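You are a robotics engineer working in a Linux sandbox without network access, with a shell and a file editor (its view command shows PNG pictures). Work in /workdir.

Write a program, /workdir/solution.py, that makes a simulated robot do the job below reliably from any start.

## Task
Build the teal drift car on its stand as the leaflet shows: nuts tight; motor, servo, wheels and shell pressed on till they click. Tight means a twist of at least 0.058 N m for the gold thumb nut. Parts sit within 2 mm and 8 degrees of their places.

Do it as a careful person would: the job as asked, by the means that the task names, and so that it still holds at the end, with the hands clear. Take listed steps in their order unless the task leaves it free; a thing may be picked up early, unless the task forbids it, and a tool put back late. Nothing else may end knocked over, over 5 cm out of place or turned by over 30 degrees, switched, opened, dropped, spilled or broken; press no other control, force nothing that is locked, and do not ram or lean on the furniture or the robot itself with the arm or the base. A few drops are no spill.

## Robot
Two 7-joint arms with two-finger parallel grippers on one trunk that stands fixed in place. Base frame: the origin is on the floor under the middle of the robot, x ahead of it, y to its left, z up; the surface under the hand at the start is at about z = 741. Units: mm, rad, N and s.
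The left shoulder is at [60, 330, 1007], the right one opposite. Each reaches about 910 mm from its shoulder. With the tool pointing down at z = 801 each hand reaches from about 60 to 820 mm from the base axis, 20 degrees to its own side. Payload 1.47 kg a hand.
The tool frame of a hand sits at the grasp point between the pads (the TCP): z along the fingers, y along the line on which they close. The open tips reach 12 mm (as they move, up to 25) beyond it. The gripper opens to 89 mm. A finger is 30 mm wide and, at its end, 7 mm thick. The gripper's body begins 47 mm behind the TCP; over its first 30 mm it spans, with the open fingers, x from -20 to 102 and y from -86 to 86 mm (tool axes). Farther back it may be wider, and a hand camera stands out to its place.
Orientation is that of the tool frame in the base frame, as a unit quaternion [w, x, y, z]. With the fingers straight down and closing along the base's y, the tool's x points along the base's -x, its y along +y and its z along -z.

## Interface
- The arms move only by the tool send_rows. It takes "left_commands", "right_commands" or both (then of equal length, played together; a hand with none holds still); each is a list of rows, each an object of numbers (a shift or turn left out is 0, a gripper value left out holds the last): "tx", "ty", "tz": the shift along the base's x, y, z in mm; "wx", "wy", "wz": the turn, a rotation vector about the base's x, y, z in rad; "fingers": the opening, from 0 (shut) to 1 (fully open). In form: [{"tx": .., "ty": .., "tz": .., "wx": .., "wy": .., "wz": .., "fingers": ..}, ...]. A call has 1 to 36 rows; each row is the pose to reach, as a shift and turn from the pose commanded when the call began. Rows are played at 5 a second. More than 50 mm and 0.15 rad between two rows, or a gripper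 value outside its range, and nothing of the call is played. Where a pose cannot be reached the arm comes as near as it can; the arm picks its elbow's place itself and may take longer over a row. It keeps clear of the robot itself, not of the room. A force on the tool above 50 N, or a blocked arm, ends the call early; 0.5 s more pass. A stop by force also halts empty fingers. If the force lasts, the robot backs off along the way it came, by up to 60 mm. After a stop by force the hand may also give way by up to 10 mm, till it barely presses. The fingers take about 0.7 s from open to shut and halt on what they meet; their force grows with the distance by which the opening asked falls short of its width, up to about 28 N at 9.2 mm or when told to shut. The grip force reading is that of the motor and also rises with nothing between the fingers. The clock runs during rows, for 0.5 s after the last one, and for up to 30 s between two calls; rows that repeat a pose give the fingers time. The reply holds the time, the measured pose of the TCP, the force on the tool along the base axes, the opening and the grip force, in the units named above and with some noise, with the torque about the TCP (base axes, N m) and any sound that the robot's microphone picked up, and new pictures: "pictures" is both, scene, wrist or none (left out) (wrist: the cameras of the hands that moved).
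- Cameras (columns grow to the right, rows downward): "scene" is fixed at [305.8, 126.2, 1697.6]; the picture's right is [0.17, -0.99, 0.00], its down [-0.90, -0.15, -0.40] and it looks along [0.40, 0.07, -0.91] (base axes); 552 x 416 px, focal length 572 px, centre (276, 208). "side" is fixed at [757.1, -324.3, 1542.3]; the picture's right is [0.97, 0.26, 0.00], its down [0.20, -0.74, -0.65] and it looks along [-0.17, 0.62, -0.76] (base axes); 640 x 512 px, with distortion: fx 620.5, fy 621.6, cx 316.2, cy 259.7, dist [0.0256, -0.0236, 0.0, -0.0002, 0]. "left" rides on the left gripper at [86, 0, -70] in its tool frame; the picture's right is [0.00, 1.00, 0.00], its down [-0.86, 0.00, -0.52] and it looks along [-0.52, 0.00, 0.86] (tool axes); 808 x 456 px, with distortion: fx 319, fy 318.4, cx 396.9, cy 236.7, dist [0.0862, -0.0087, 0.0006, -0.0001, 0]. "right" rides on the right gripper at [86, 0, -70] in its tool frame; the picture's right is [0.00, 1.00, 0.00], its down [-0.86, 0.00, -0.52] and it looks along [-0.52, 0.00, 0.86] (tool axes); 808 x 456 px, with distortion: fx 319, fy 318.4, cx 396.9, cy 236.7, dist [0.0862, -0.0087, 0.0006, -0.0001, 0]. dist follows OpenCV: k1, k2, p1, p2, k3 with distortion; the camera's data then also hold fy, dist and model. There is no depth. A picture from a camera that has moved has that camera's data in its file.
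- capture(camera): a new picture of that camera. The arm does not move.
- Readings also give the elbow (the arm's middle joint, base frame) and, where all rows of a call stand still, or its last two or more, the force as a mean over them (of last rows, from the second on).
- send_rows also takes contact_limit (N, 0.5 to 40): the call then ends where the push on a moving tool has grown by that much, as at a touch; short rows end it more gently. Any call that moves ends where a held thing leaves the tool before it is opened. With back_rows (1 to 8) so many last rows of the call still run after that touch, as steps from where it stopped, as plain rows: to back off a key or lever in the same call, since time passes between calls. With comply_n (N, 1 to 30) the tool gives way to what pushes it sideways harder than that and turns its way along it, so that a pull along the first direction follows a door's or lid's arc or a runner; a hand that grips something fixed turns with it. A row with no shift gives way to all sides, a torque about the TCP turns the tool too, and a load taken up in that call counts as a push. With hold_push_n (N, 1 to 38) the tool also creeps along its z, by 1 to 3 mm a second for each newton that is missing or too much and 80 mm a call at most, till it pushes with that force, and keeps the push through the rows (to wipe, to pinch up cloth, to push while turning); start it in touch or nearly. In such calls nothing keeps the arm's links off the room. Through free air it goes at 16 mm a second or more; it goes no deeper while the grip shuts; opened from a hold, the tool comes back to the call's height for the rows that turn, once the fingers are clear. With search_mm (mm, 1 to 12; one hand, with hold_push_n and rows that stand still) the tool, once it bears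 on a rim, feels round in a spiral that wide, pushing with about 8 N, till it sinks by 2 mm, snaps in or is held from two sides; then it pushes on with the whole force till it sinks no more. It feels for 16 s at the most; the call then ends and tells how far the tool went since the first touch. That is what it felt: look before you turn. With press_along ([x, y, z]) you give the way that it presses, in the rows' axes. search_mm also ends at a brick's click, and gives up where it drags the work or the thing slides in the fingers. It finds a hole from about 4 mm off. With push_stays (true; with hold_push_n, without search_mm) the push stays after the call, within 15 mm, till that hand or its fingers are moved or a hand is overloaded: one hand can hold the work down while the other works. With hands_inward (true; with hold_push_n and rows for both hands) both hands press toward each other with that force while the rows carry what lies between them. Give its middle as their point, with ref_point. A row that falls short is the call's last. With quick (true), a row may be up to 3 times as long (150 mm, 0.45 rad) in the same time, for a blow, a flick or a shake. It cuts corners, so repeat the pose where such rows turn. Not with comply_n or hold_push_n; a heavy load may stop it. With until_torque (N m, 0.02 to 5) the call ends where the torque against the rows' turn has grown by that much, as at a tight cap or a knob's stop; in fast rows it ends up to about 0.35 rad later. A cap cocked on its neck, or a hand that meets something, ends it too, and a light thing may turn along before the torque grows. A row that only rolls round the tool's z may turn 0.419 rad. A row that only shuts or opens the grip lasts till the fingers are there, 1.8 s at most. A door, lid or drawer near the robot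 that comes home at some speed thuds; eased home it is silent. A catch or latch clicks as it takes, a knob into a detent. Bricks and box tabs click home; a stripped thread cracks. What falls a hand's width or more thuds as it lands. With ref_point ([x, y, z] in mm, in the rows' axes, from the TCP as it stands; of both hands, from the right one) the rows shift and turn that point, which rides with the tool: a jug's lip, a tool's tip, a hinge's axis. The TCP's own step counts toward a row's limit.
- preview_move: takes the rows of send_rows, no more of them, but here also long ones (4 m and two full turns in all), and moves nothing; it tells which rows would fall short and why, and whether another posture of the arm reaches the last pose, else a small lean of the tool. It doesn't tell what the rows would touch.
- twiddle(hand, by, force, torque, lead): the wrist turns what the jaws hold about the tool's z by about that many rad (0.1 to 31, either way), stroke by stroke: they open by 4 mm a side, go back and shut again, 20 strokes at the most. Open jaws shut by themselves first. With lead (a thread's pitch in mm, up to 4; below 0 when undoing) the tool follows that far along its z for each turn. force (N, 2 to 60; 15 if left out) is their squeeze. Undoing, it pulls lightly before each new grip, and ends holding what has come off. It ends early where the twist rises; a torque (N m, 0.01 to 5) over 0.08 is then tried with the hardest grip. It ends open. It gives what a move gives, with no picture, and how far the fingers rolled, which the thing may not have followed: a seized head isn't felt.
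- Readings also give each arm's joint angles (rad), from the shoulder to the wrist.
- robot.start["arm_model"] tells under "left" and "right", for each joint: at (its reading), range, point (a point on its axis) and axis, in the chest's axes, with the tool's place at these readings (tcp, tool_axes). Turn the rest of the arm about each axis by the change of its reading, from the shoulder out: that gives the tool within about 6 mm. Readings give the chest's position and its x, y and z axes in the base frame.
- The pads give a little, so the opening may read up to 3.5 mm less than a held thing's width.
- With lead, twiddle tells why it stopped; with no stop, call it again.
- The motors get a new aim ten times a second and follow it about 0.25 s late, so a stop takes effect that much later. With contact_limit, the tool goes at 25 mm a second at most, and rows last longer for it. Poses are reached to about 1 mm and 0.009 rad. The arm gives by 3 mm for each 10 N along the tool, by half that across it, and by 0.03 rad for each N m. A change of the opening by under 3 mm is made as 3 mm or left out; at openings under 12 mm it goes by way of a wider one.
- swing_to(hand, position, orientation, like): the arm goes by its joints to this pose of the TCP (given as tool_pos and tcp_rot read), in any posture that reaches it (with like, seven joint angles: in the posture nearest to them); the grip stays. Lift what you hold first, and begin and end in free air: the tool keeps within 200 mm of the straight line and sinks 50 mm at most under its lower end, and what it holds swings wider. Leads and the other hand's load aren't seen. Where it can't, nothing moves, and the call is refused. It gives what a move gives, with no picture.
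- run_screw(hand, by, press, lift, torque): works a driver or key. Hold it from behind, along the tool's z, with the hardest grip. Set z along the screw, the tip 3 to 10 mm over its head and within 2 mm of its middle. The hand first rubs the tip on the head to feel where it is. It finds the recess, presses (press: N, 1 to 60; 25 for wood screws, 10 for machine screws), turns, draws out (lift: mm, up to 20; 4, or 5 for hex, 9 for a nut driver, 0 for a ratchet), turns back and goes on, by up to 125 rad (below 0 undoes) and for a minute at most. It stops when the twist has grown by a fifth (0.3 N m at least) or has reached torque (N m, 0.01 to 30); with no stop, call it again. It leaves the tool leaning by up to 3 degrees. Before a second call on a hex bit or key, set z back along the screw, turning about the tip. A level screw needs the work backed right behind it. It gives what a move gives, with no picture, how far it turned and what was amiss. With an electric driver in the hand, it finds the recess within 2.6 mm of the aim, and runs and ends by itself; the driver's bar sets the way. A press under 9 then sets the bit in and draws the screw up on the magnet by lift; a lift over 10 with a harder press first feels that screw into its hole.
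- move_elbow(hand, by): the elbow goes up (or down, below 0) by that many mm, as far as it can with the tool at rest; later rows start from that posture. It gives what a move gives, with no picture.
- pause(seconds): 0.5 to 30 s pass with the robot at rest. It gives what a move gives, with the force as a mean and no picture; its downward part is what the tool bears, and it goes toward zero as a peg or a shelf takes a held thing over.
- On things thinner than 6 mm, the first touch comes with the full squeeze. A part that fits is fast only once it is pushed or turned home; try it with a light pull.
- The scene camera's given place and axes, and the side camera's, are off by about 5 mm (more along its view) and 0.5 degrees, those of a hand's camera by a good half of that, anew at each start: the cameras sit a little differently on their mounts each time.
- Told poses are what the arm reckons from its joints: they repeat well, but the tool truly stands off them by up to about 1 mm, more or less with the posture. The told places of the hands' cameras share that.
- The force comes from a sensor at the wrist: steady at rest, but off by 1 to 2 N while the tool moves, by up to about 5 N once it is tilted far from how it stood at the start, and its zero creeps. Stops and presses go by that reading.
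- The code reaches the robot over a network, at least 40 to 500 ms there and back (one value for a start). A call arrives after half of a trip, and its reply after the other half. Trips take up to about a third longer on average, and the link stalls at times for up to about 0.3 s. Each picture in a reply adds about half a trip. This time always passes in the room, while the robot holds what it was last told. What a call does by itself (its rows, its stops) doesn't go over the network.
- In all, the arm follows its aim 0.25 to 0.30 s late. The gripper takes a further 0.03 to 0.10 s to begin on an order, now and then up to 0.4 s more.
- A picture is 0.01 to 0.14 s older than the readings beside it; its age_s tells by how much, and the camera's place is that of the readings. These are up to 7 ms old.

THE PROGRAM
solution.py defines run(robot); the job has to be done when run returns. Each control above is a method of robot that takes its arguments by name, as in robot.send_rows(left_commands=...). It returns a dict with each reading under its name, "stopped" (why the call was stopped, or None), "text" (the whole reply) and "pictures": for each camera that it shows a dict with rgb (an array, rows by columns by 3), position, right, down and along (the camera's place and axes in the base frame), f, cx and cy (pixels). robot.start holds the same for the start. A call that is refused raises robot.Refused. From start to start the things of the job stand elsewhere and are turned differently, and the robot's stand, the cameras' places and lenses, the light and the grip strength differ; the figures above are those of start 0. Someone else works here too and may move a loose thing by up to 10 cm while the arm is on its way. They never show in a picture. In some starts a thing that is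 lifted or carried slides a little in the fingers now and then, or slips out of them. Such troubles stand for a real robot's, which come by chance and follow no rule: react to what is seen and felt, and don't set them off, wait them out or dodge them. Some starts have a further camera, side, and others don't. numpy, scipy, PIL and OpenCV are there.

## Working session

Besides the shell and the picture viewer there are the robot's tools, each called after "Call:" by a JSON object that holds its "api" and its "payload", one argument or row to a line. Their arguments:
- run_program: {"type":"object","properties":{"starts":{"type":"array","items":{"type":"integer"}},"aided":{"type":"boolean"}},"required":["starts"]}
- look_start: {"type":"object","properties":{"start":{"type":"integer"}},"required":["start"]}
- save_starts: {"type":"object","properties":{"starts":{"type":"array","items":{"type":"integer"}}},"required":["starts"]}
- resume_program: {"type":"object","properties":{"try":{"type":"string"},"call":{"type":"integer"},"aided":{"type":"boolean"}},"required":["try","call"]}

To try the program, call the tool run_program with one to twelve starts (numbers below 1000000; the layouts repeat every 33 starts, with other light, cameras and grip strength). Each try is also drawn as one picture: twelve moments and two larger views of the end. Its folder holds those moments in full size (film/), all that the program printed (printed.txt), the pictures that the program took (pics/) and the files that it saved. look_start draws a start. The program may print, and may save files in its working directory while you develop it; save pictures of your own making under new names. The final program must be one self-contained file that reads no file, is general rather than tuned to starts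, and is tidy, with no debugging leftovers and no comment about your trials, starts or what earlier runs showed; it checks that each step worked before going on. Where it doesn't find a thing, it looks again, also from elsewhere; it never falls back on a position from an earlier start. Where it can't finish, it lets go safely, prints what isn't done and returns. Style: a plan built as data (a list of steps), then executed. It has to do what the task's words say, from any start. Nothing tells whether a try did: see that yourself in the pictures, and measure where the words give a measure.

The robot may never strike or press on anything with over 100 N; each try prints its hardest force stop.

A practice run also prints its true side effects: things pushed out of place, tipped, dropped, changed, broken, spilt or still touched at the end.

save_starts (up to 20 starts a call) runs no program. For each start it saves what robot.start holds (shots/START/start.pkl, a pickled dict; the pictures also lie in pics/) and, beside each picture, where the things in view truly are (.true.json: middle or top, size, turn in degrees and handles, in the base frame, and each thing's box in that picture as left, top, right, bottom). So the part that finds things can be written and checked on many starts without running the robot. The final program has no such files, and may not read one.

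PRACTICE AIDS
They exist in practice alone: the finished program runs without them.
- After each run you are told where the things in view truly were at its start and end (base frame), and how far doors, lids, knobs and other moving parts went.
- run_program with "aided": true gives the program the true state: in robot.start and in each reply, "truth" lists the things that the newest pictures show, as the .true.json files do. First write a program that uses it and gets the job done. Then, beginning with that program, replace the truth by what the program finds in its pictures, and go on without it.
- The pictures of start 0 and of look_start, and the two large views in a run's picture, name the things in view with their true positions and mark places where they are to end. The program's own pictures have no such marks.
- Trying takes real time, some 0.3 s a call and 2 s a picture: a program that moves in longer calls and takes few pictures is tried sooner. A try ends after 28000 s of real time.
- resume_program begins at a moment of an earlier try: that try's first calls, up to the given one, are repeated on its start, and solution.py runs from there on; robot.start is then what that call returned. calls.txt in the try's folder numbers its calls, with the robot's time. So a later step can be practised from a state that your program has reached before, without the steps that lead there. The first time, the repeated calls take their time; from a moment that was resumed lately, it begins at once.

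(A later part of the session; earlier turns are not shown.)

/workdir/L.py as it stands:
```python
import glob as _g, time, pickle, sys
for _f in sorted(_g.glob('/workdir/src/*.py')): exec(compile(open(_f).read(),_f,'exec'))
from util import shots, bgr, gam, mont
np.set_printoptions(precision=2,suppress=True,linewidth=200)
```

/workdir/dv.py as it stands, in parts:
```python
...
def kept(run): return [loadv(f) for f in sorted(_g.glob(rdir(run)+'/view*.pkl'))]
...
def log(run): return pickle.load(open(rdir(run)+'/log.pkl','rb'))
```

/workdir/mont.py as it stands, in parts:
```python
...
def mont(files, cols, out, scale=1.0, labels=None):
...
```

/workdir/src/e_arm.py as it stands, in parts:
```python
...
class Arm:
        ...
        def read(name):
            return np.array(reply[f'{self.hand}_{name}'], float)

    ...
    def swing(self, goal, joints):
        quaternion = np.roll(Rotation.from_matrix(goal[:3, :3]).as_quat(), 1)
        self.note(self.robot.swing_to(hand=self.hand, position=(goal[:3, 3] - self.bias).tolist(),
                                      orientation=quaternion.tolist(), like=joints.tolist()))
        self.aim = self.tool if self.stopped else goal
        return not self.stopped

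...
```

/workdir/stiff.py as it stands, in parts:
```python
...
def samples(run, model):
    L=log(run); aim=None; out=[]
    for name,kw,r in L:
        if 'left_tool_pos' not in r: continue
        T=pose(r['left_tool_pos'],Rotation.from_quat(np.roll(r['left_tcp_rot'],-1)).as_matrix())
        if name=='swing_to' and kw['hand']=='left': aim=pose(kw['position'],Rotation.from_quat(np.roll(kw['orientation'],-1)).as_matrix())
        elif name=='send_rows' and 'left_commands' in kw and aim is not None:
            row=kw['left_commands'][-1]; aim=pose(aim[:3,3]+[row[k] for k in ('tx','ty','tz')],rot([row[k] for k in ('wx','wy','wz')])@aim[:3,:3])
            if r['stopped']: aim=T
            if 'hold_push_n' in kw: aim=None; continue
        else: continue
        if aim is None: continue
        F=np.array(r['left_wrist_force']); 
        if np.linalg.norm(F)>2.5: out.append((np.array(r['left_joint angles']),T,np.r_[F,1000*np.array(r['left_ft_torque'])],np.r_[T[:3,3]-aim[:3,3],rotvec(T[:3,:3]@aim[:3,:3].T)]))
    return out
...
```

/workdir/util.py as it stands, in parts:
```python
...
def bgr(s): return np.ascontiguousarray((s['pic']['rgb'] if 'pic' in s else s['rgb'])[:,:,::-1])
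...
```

View /workdir/runs/017_start1/film.png

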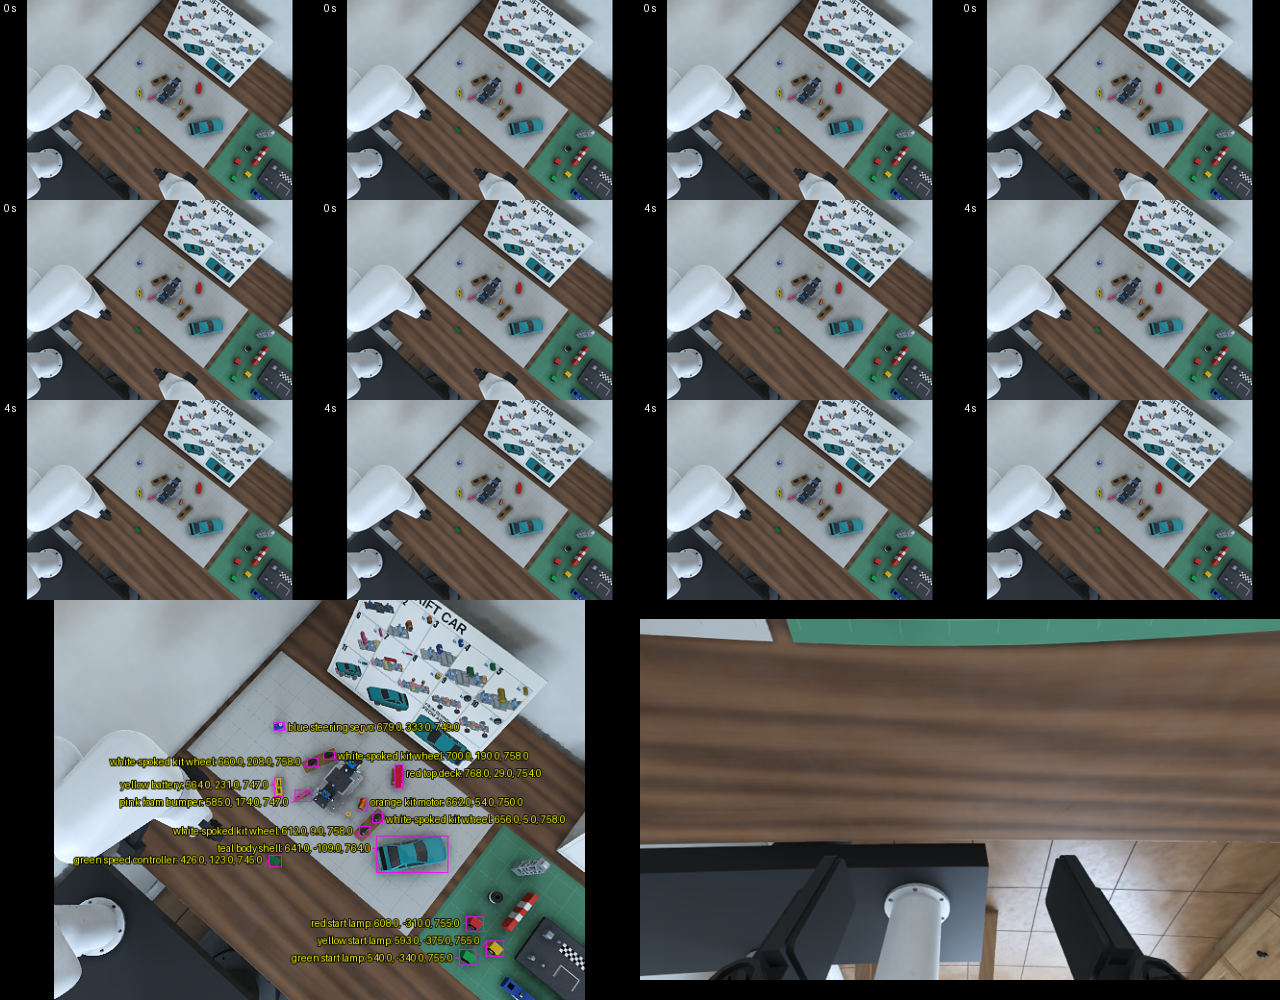

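```bash
cd /workdir && cat > t.py <<'EOF'
exec(open('dv.py').read())
for run in ('runs/016_start43','runs/014_start2'):
    lg=log('/workdir/'+run); prev=None
    for name,kw,r in lg:
        if 'left_joint angles' not in r: continue
        if name=='swing_to' and prev is not None and kw['hand']=='left':
            dq=abs(np.array(r['left_joint angles'])-prev['left_joint angles'])
            print(f"dt {r['time_s']-prev['time_s']:.1f} dq {dq[:6].max():.2f} j7 {dq[6]:.2f} dist {np.linalg.norm(np.subtract(r['left_tool_pos'],prev['left_tool_pos'])):.0f}", end=' | ')
        if r.get('heard'): print('\nHEARD',repr(r['heard']))
        prev=r
    print()
print(lg[-1][2]['text'])
print([r['text'] for n,k,r in lg if n=='swing_to'][3])
EOF
python3 t.py
```

```text
dt 4.2 dq 1.16 j7 2.93 dist 198 | dt 1.7 dq 0.57 j7 0.25 dist 180 | dt 2.5 dq 0.46 j7 0.64 dist 259 | dt 2.3 dq 0.45 j7 0.23 dist 170 | dt 2.0 dq 0.74 j7 0.71 dist 228 | dt 4.5 dq 0.06 j7 3.17 dist 22 | dt 2.7 dq 0.73 j7 1.59 dist 228 | dt 2.1 dq 0.49 j7 1.08 dist 220 | dt 2.7 dq 0.74 j7 0.38 dist 168 | dt 1.1 dq 0.09 j7 0.02 dist 51 | dt 1.0 dq 0.09 j7 0.00 dist 51 | dt 1.2 dq 0.22 j7 0.41 dist 163 | dt 1.4 dq 0.18 j7 0.30 dist 110 | dt 1.7 dq 0.08 j7 0.00 dist 50 | 
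HEARD 'snap'
dt 2.7 dq 1.03 j7 1.58 dist 270 | dt 3.7 dq 1.21 j7 2.64 dist 385 | dt 4.0 dq 0.59 j7 2.63 dist 297 | dt 0.9 dq 0.10 j7 0.00 dist 50 | 
HEARD 'snap'

dt 4.1 dq 1.00 j7 2.66 dist 176 | dt 1.7 dq 0.57 j7 0.03 dist 181 | dt 2.0 dq 0.46 j7 0.80 dist 260 | dt 1.5 dq 0.46 j7 0.22 dist 171 | dt 2.0 dq 0.79 j7 0.69 dist 228 | dt 4.7 dq 0.08 j7 3.16 dist 22 | dt 2.3 dq 0.87 j7 1.18 dist 177 | dt 1.3 dq 0.39 j7 0.08 dist 127 | dt 1.7 dq 0.39 j7 0.06 dist 126 | dt 1.6 dq 0.75 j7 0.53 dist 228 | dt 1.7 dq 0.63 j7 0.14 dist 10 | 
HEARD 'snap'
dt 1.1 dq 0.09 j7 0.00 dist 52 | dt 3.6 dq 0.61 j7 2.48 dist 158 | dt 3.9 dq 0.17 j7 2.42 dist 146 | dt 0.9 dq 0.10 j7 0.01 dist 51 | dt 2.2 dq 0.02 j7 1.04 dist 11 | 
HEARD 'snap'
dt 2.2 dq 0.59 j7 1.10 dist 196 | dt 2.4 dq 0.54 j7 1.41 dist 186 | dt 2.8 dq 0.99 j7 1.48 dist 247 | dt 1.0 dq 0.09 j7 0.00 dist 51 | dt 1.8 dq 0.81 j7 0.44 dist 180 | dt 1.0 dq 0.14 j7 0.01 dist 51 | dt 2.0 dq 0.80 j7 0.61 dist 200 | dt 1.1 dq 0.24 j7 0.01 dist 126 | dt 1.0 dq 0.10 j7 0.00 dist 52 | dt 3.9 dq 0.49 j7 2.68 dist 322 | dt 4.1 dq 0.56 j7 2.67 dist 350 | dt 0.9 dq 0.10 j7 0.00 dist 51 | dt 1.5 dq 0.44 j7 0.32 dist 130 | dt 1.1 dq 0.10 j7 0.00 dist 51 | dt 1.6 dq 0.35 j7 0.38 dist 148 | dt 0.9 dq 0.09 j7 0.00 dist 50 | dt 2.7 dq 0.56 j7 1.65 dist 225 | dt 2.0 dq 0.71 j7 0.06 dist 237 | 
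time_s: 256.5
left_tool_pos: [636.9, 174.8, 845.5]
left_tcp_rot: [0.002, 0.712, 0.702, -0.003]
left_wrist_force: [0.0, 0.0, -0.8]
left_ft_torque: [0.07, 0.04, 0.01]
left_gripper_width: 12.9
left_grip_force: 26.8
left_joint angles: [0.262, 0.55, -0.002, 1.644, 0.009, 0.948, 1.813]
left_elbow: [251.0, 279.1, 1228.8]
right_tool_pos: [399.6, -399.9, 1000.0]
right_tcp_rot: [0.0, 1.0, 0.0, 0.001]
right_wrist_force: [0.0, -0.5, -0.1]
right_ft_torque: [0.06, -0.01, -0.01]
right_gripper_width: 88.8
right_grip_force: 0.0
right_joint angles: [-0.166, -0.442, -0.033, 2.37, -0.014, 1.211, -0.188]
right_elbow: [-16.9, -319.0, 1293.9]
left joints allow a turn about the tool's z of: [5.411, -1.745]
chest position: [-0.1, -0.2, 1007.0]
chest axes: [[1.0, 0.0, 0.0], [0.0, 1.0, 0.0], [0.0, 0.0, 1.0]]
time_s: 11.2
left_tool_pos: [647.6, 45.8, 919.0]
left_tcp_rot: [0.0, 0.964, 0.001, 0.267]
left_wrist_force: [-0.1, 0.1, -0.2]
left_ft_torque: [0.0, -0.01, -0.01]
left_gripper_width: 88.8
left_grip_force: 0.0
left_joint angles: [0.492, 0.389, -0.005, 1.848, -0.546, 0.478, 0.925]
left_elbow: [201.0, 254.8, 1258.0]
right_tool_pos: [399.4, -400.1, 999.6]
right_tcp_rot: [0.0, 1.0, -0.001, 0.001]
right_wrist_force: [0.0, -0.2, -0.1]
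right_ft_torque: [0.02, 0.02, 0.0]
right_gripper_width: 88.8
right_grip_force: 0.1
right_joint angles: [-0.166, -0.442, -0.031, 2.372, -0.014, 1.21, -0.188]
right_elbow: [-16.9, -319.0, 1293.9]
chest position: [0.0, 0.0, 1006.9]
chest axes: [[1.0, -0.0002, 0.0], [0.0002, 1.0, 0.0], [0.0, 0.0, 1.0]]
```

```bash
cd /workdir
cat > t.py <<'EOF'
exec(open('dv.py').read())
V=kept('/workdir/runs/017_start3')
mont([bgr(v.rgb) for v in V],2,'v/m.png')
EOF
python3 t.py; cat util.py mont.py
```

```text
import pickle,glob,cv2,numpy as np
from mont import mont
def shots(run):
    d=glob.glob(f'/workdir/runs/{run:03d}_*')[0]
    return [pickle.load(open(f,'rb')) for f in sorted(glob.glob(d+'/shot*.pkl'),key=lambda f:int(f.split('shot')[-1][:-4]))]
def bgr(s): return np.ascontiguousarray((s['pic']['rgb'] if 'pic' in s else s['rgb'])[:,:,::-1])
def gam(im,g=0.6): return (255*(im/255.)**g).astype(np.uint8)
import sys, cv2, numpy as np
def mont(files, cols, out, scale=1.0, labels=None):
    ims=[cv2.imread(f) if isinstance(f,str) else f for f in files]
    ims=[cv2.resize(i,None,fx=scale,fy=scale,interpolation=cv2.INTER_AREA if scale<1 else cv2.INTER_CUBIC) for i in ims]
    h=max(i.shape[0] for i in ims); w=max(i.shape[1] for i in ims)
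    rows=(len(ims)+cols-1)//cols
    M=np.zeros((rows*h,cols*w,3),np.uint8)
    for k,i in enumerate(ims):
        r,c=divmod(k,cols); M[r*h:r*h+i.shape[0],c*w:c*w+i.shape[1]]=i
        if labels: cv2.putText(M,str(labels[k]),(c*w+4,r*h+16),0,0.55,(0,255,255),1,cv2.LINE_AA)
    cv2.imwrite(out,M)Traceback (most recent call last):
  File "/workdir/t.py", line 3, in <module>
    mont([bgr(v.rgb) for v in V],2,'v/m.png')
          ~~~^^^^^^^
  File "/workdir/util.py", line 6, in bgr
    def bgr(s): return np.ascontiguousarray((s['pic']['rgb'] if 'pic' in s else s['rgb'])[:,:,::-1])
                                                                                ~^^^^^^^
IndexError: only integers, slices (`:`), ellipsis (`...`), numpy.newaxis (`None`) and integer or boolean arrays are valid indices
```

View /workdir/v/m.png

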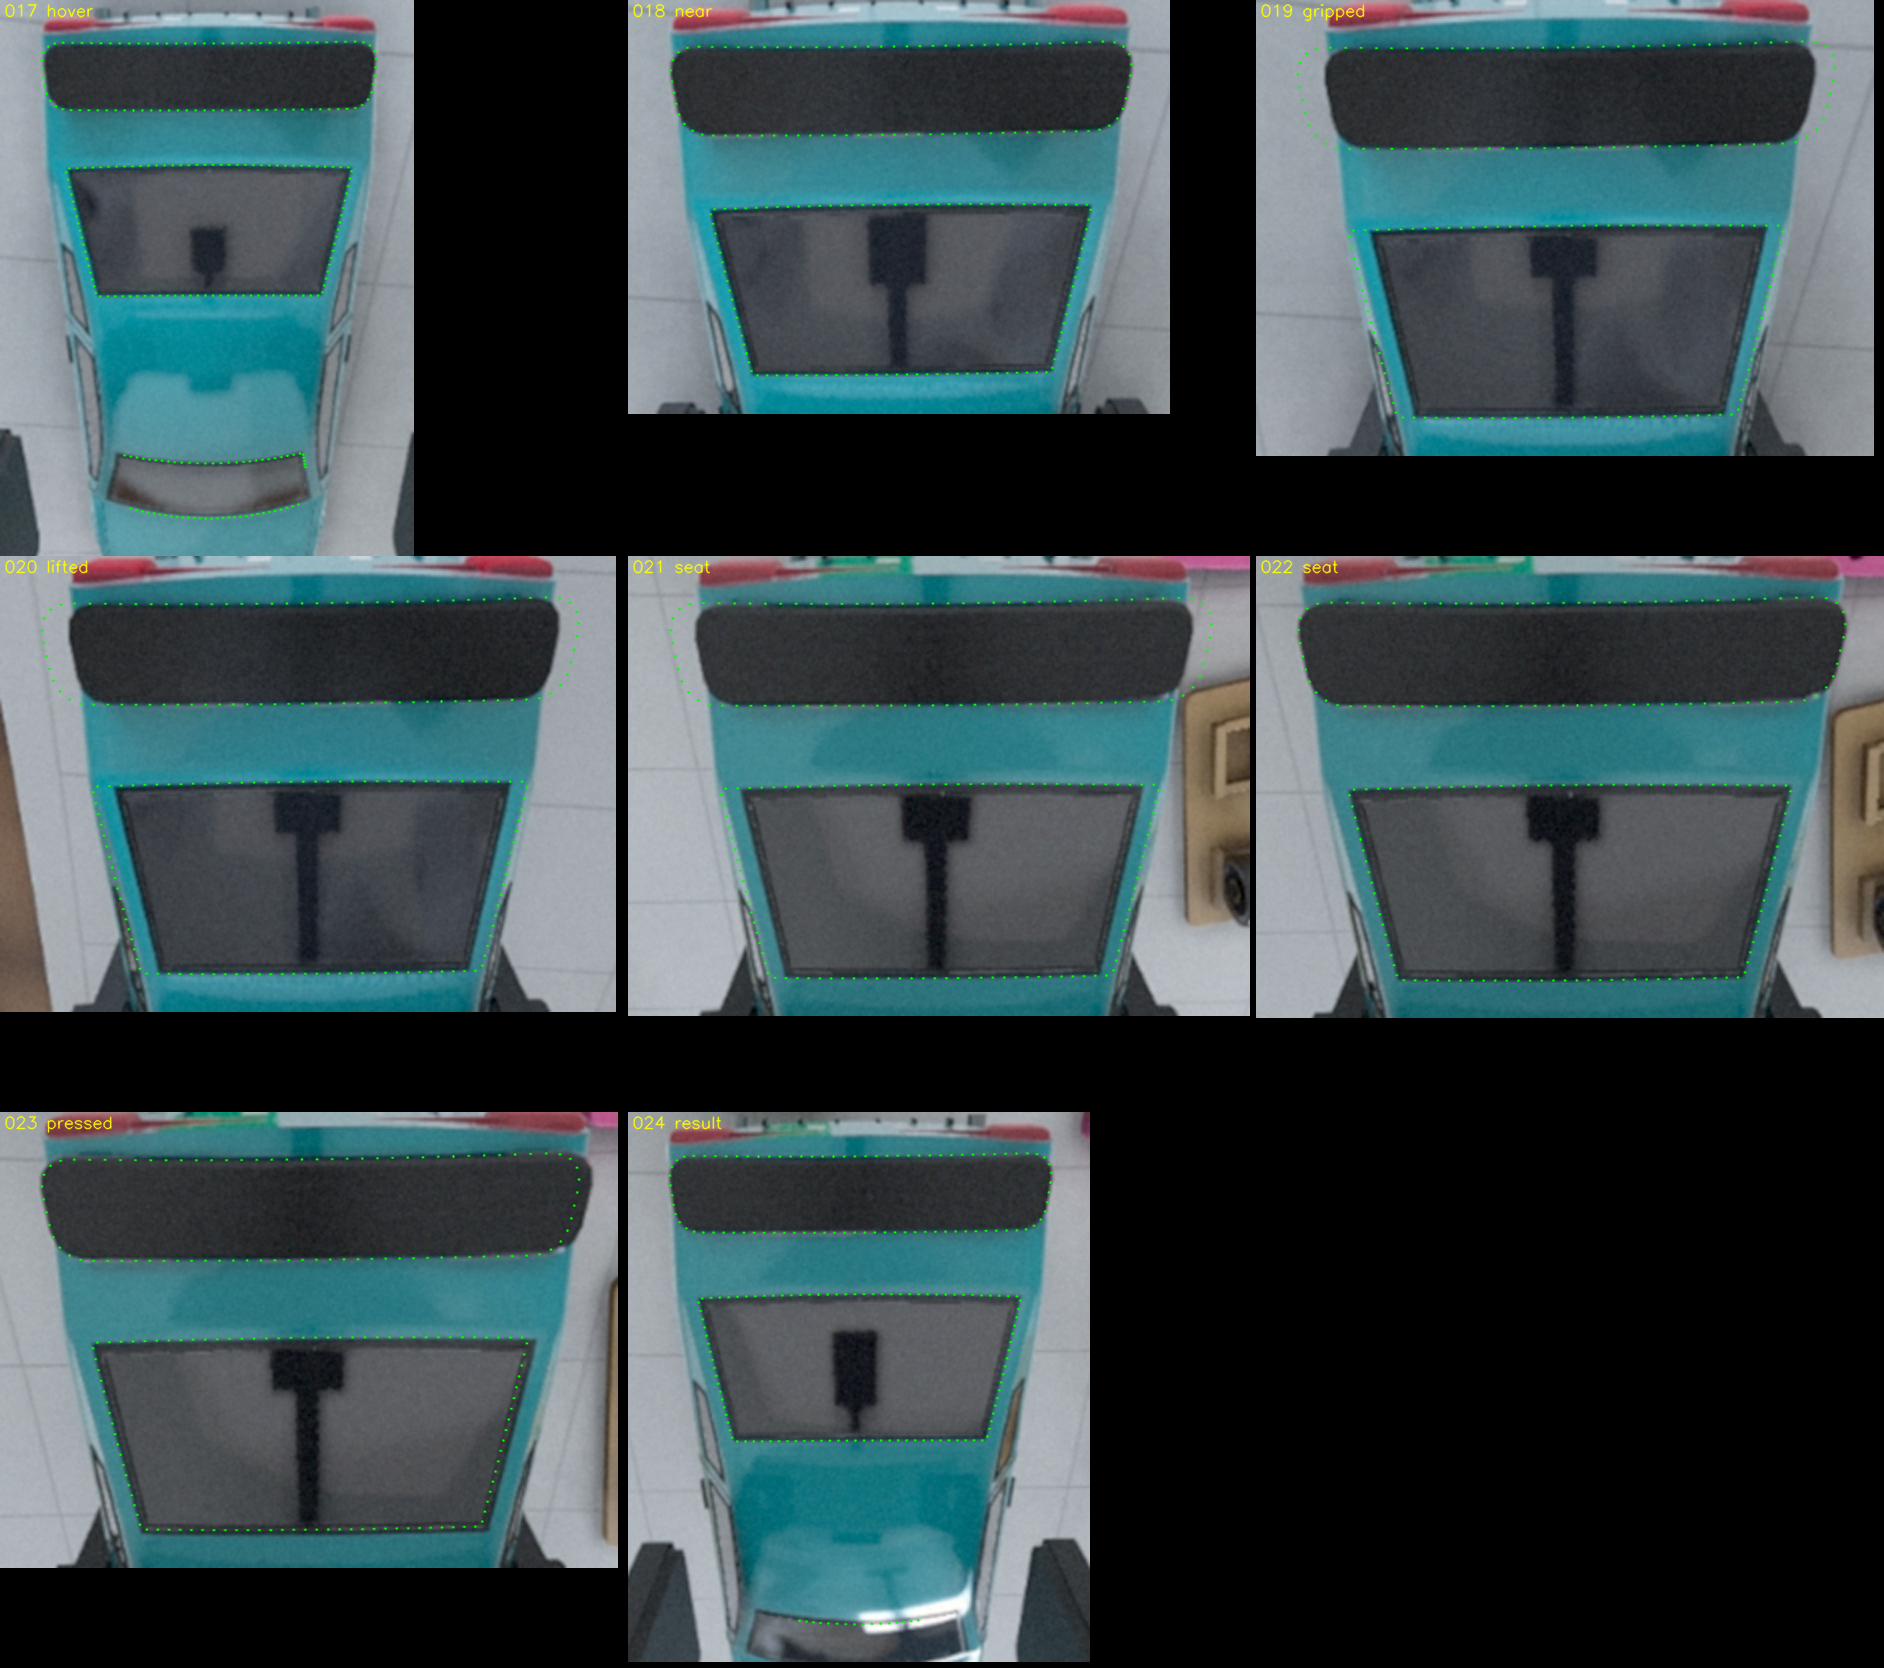

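```bash
cd /workdir && cat > t.py <<'EOF'
exec(open('dv.py').read())
V=kept('/workdir/runs/017_start3')
mont([np.ascontiguousarray(v.rgb[:,:,::-1]) for v in V],2,'v/m.png')
EOF
python3 t.py && echo ok
```

```text
ok
```

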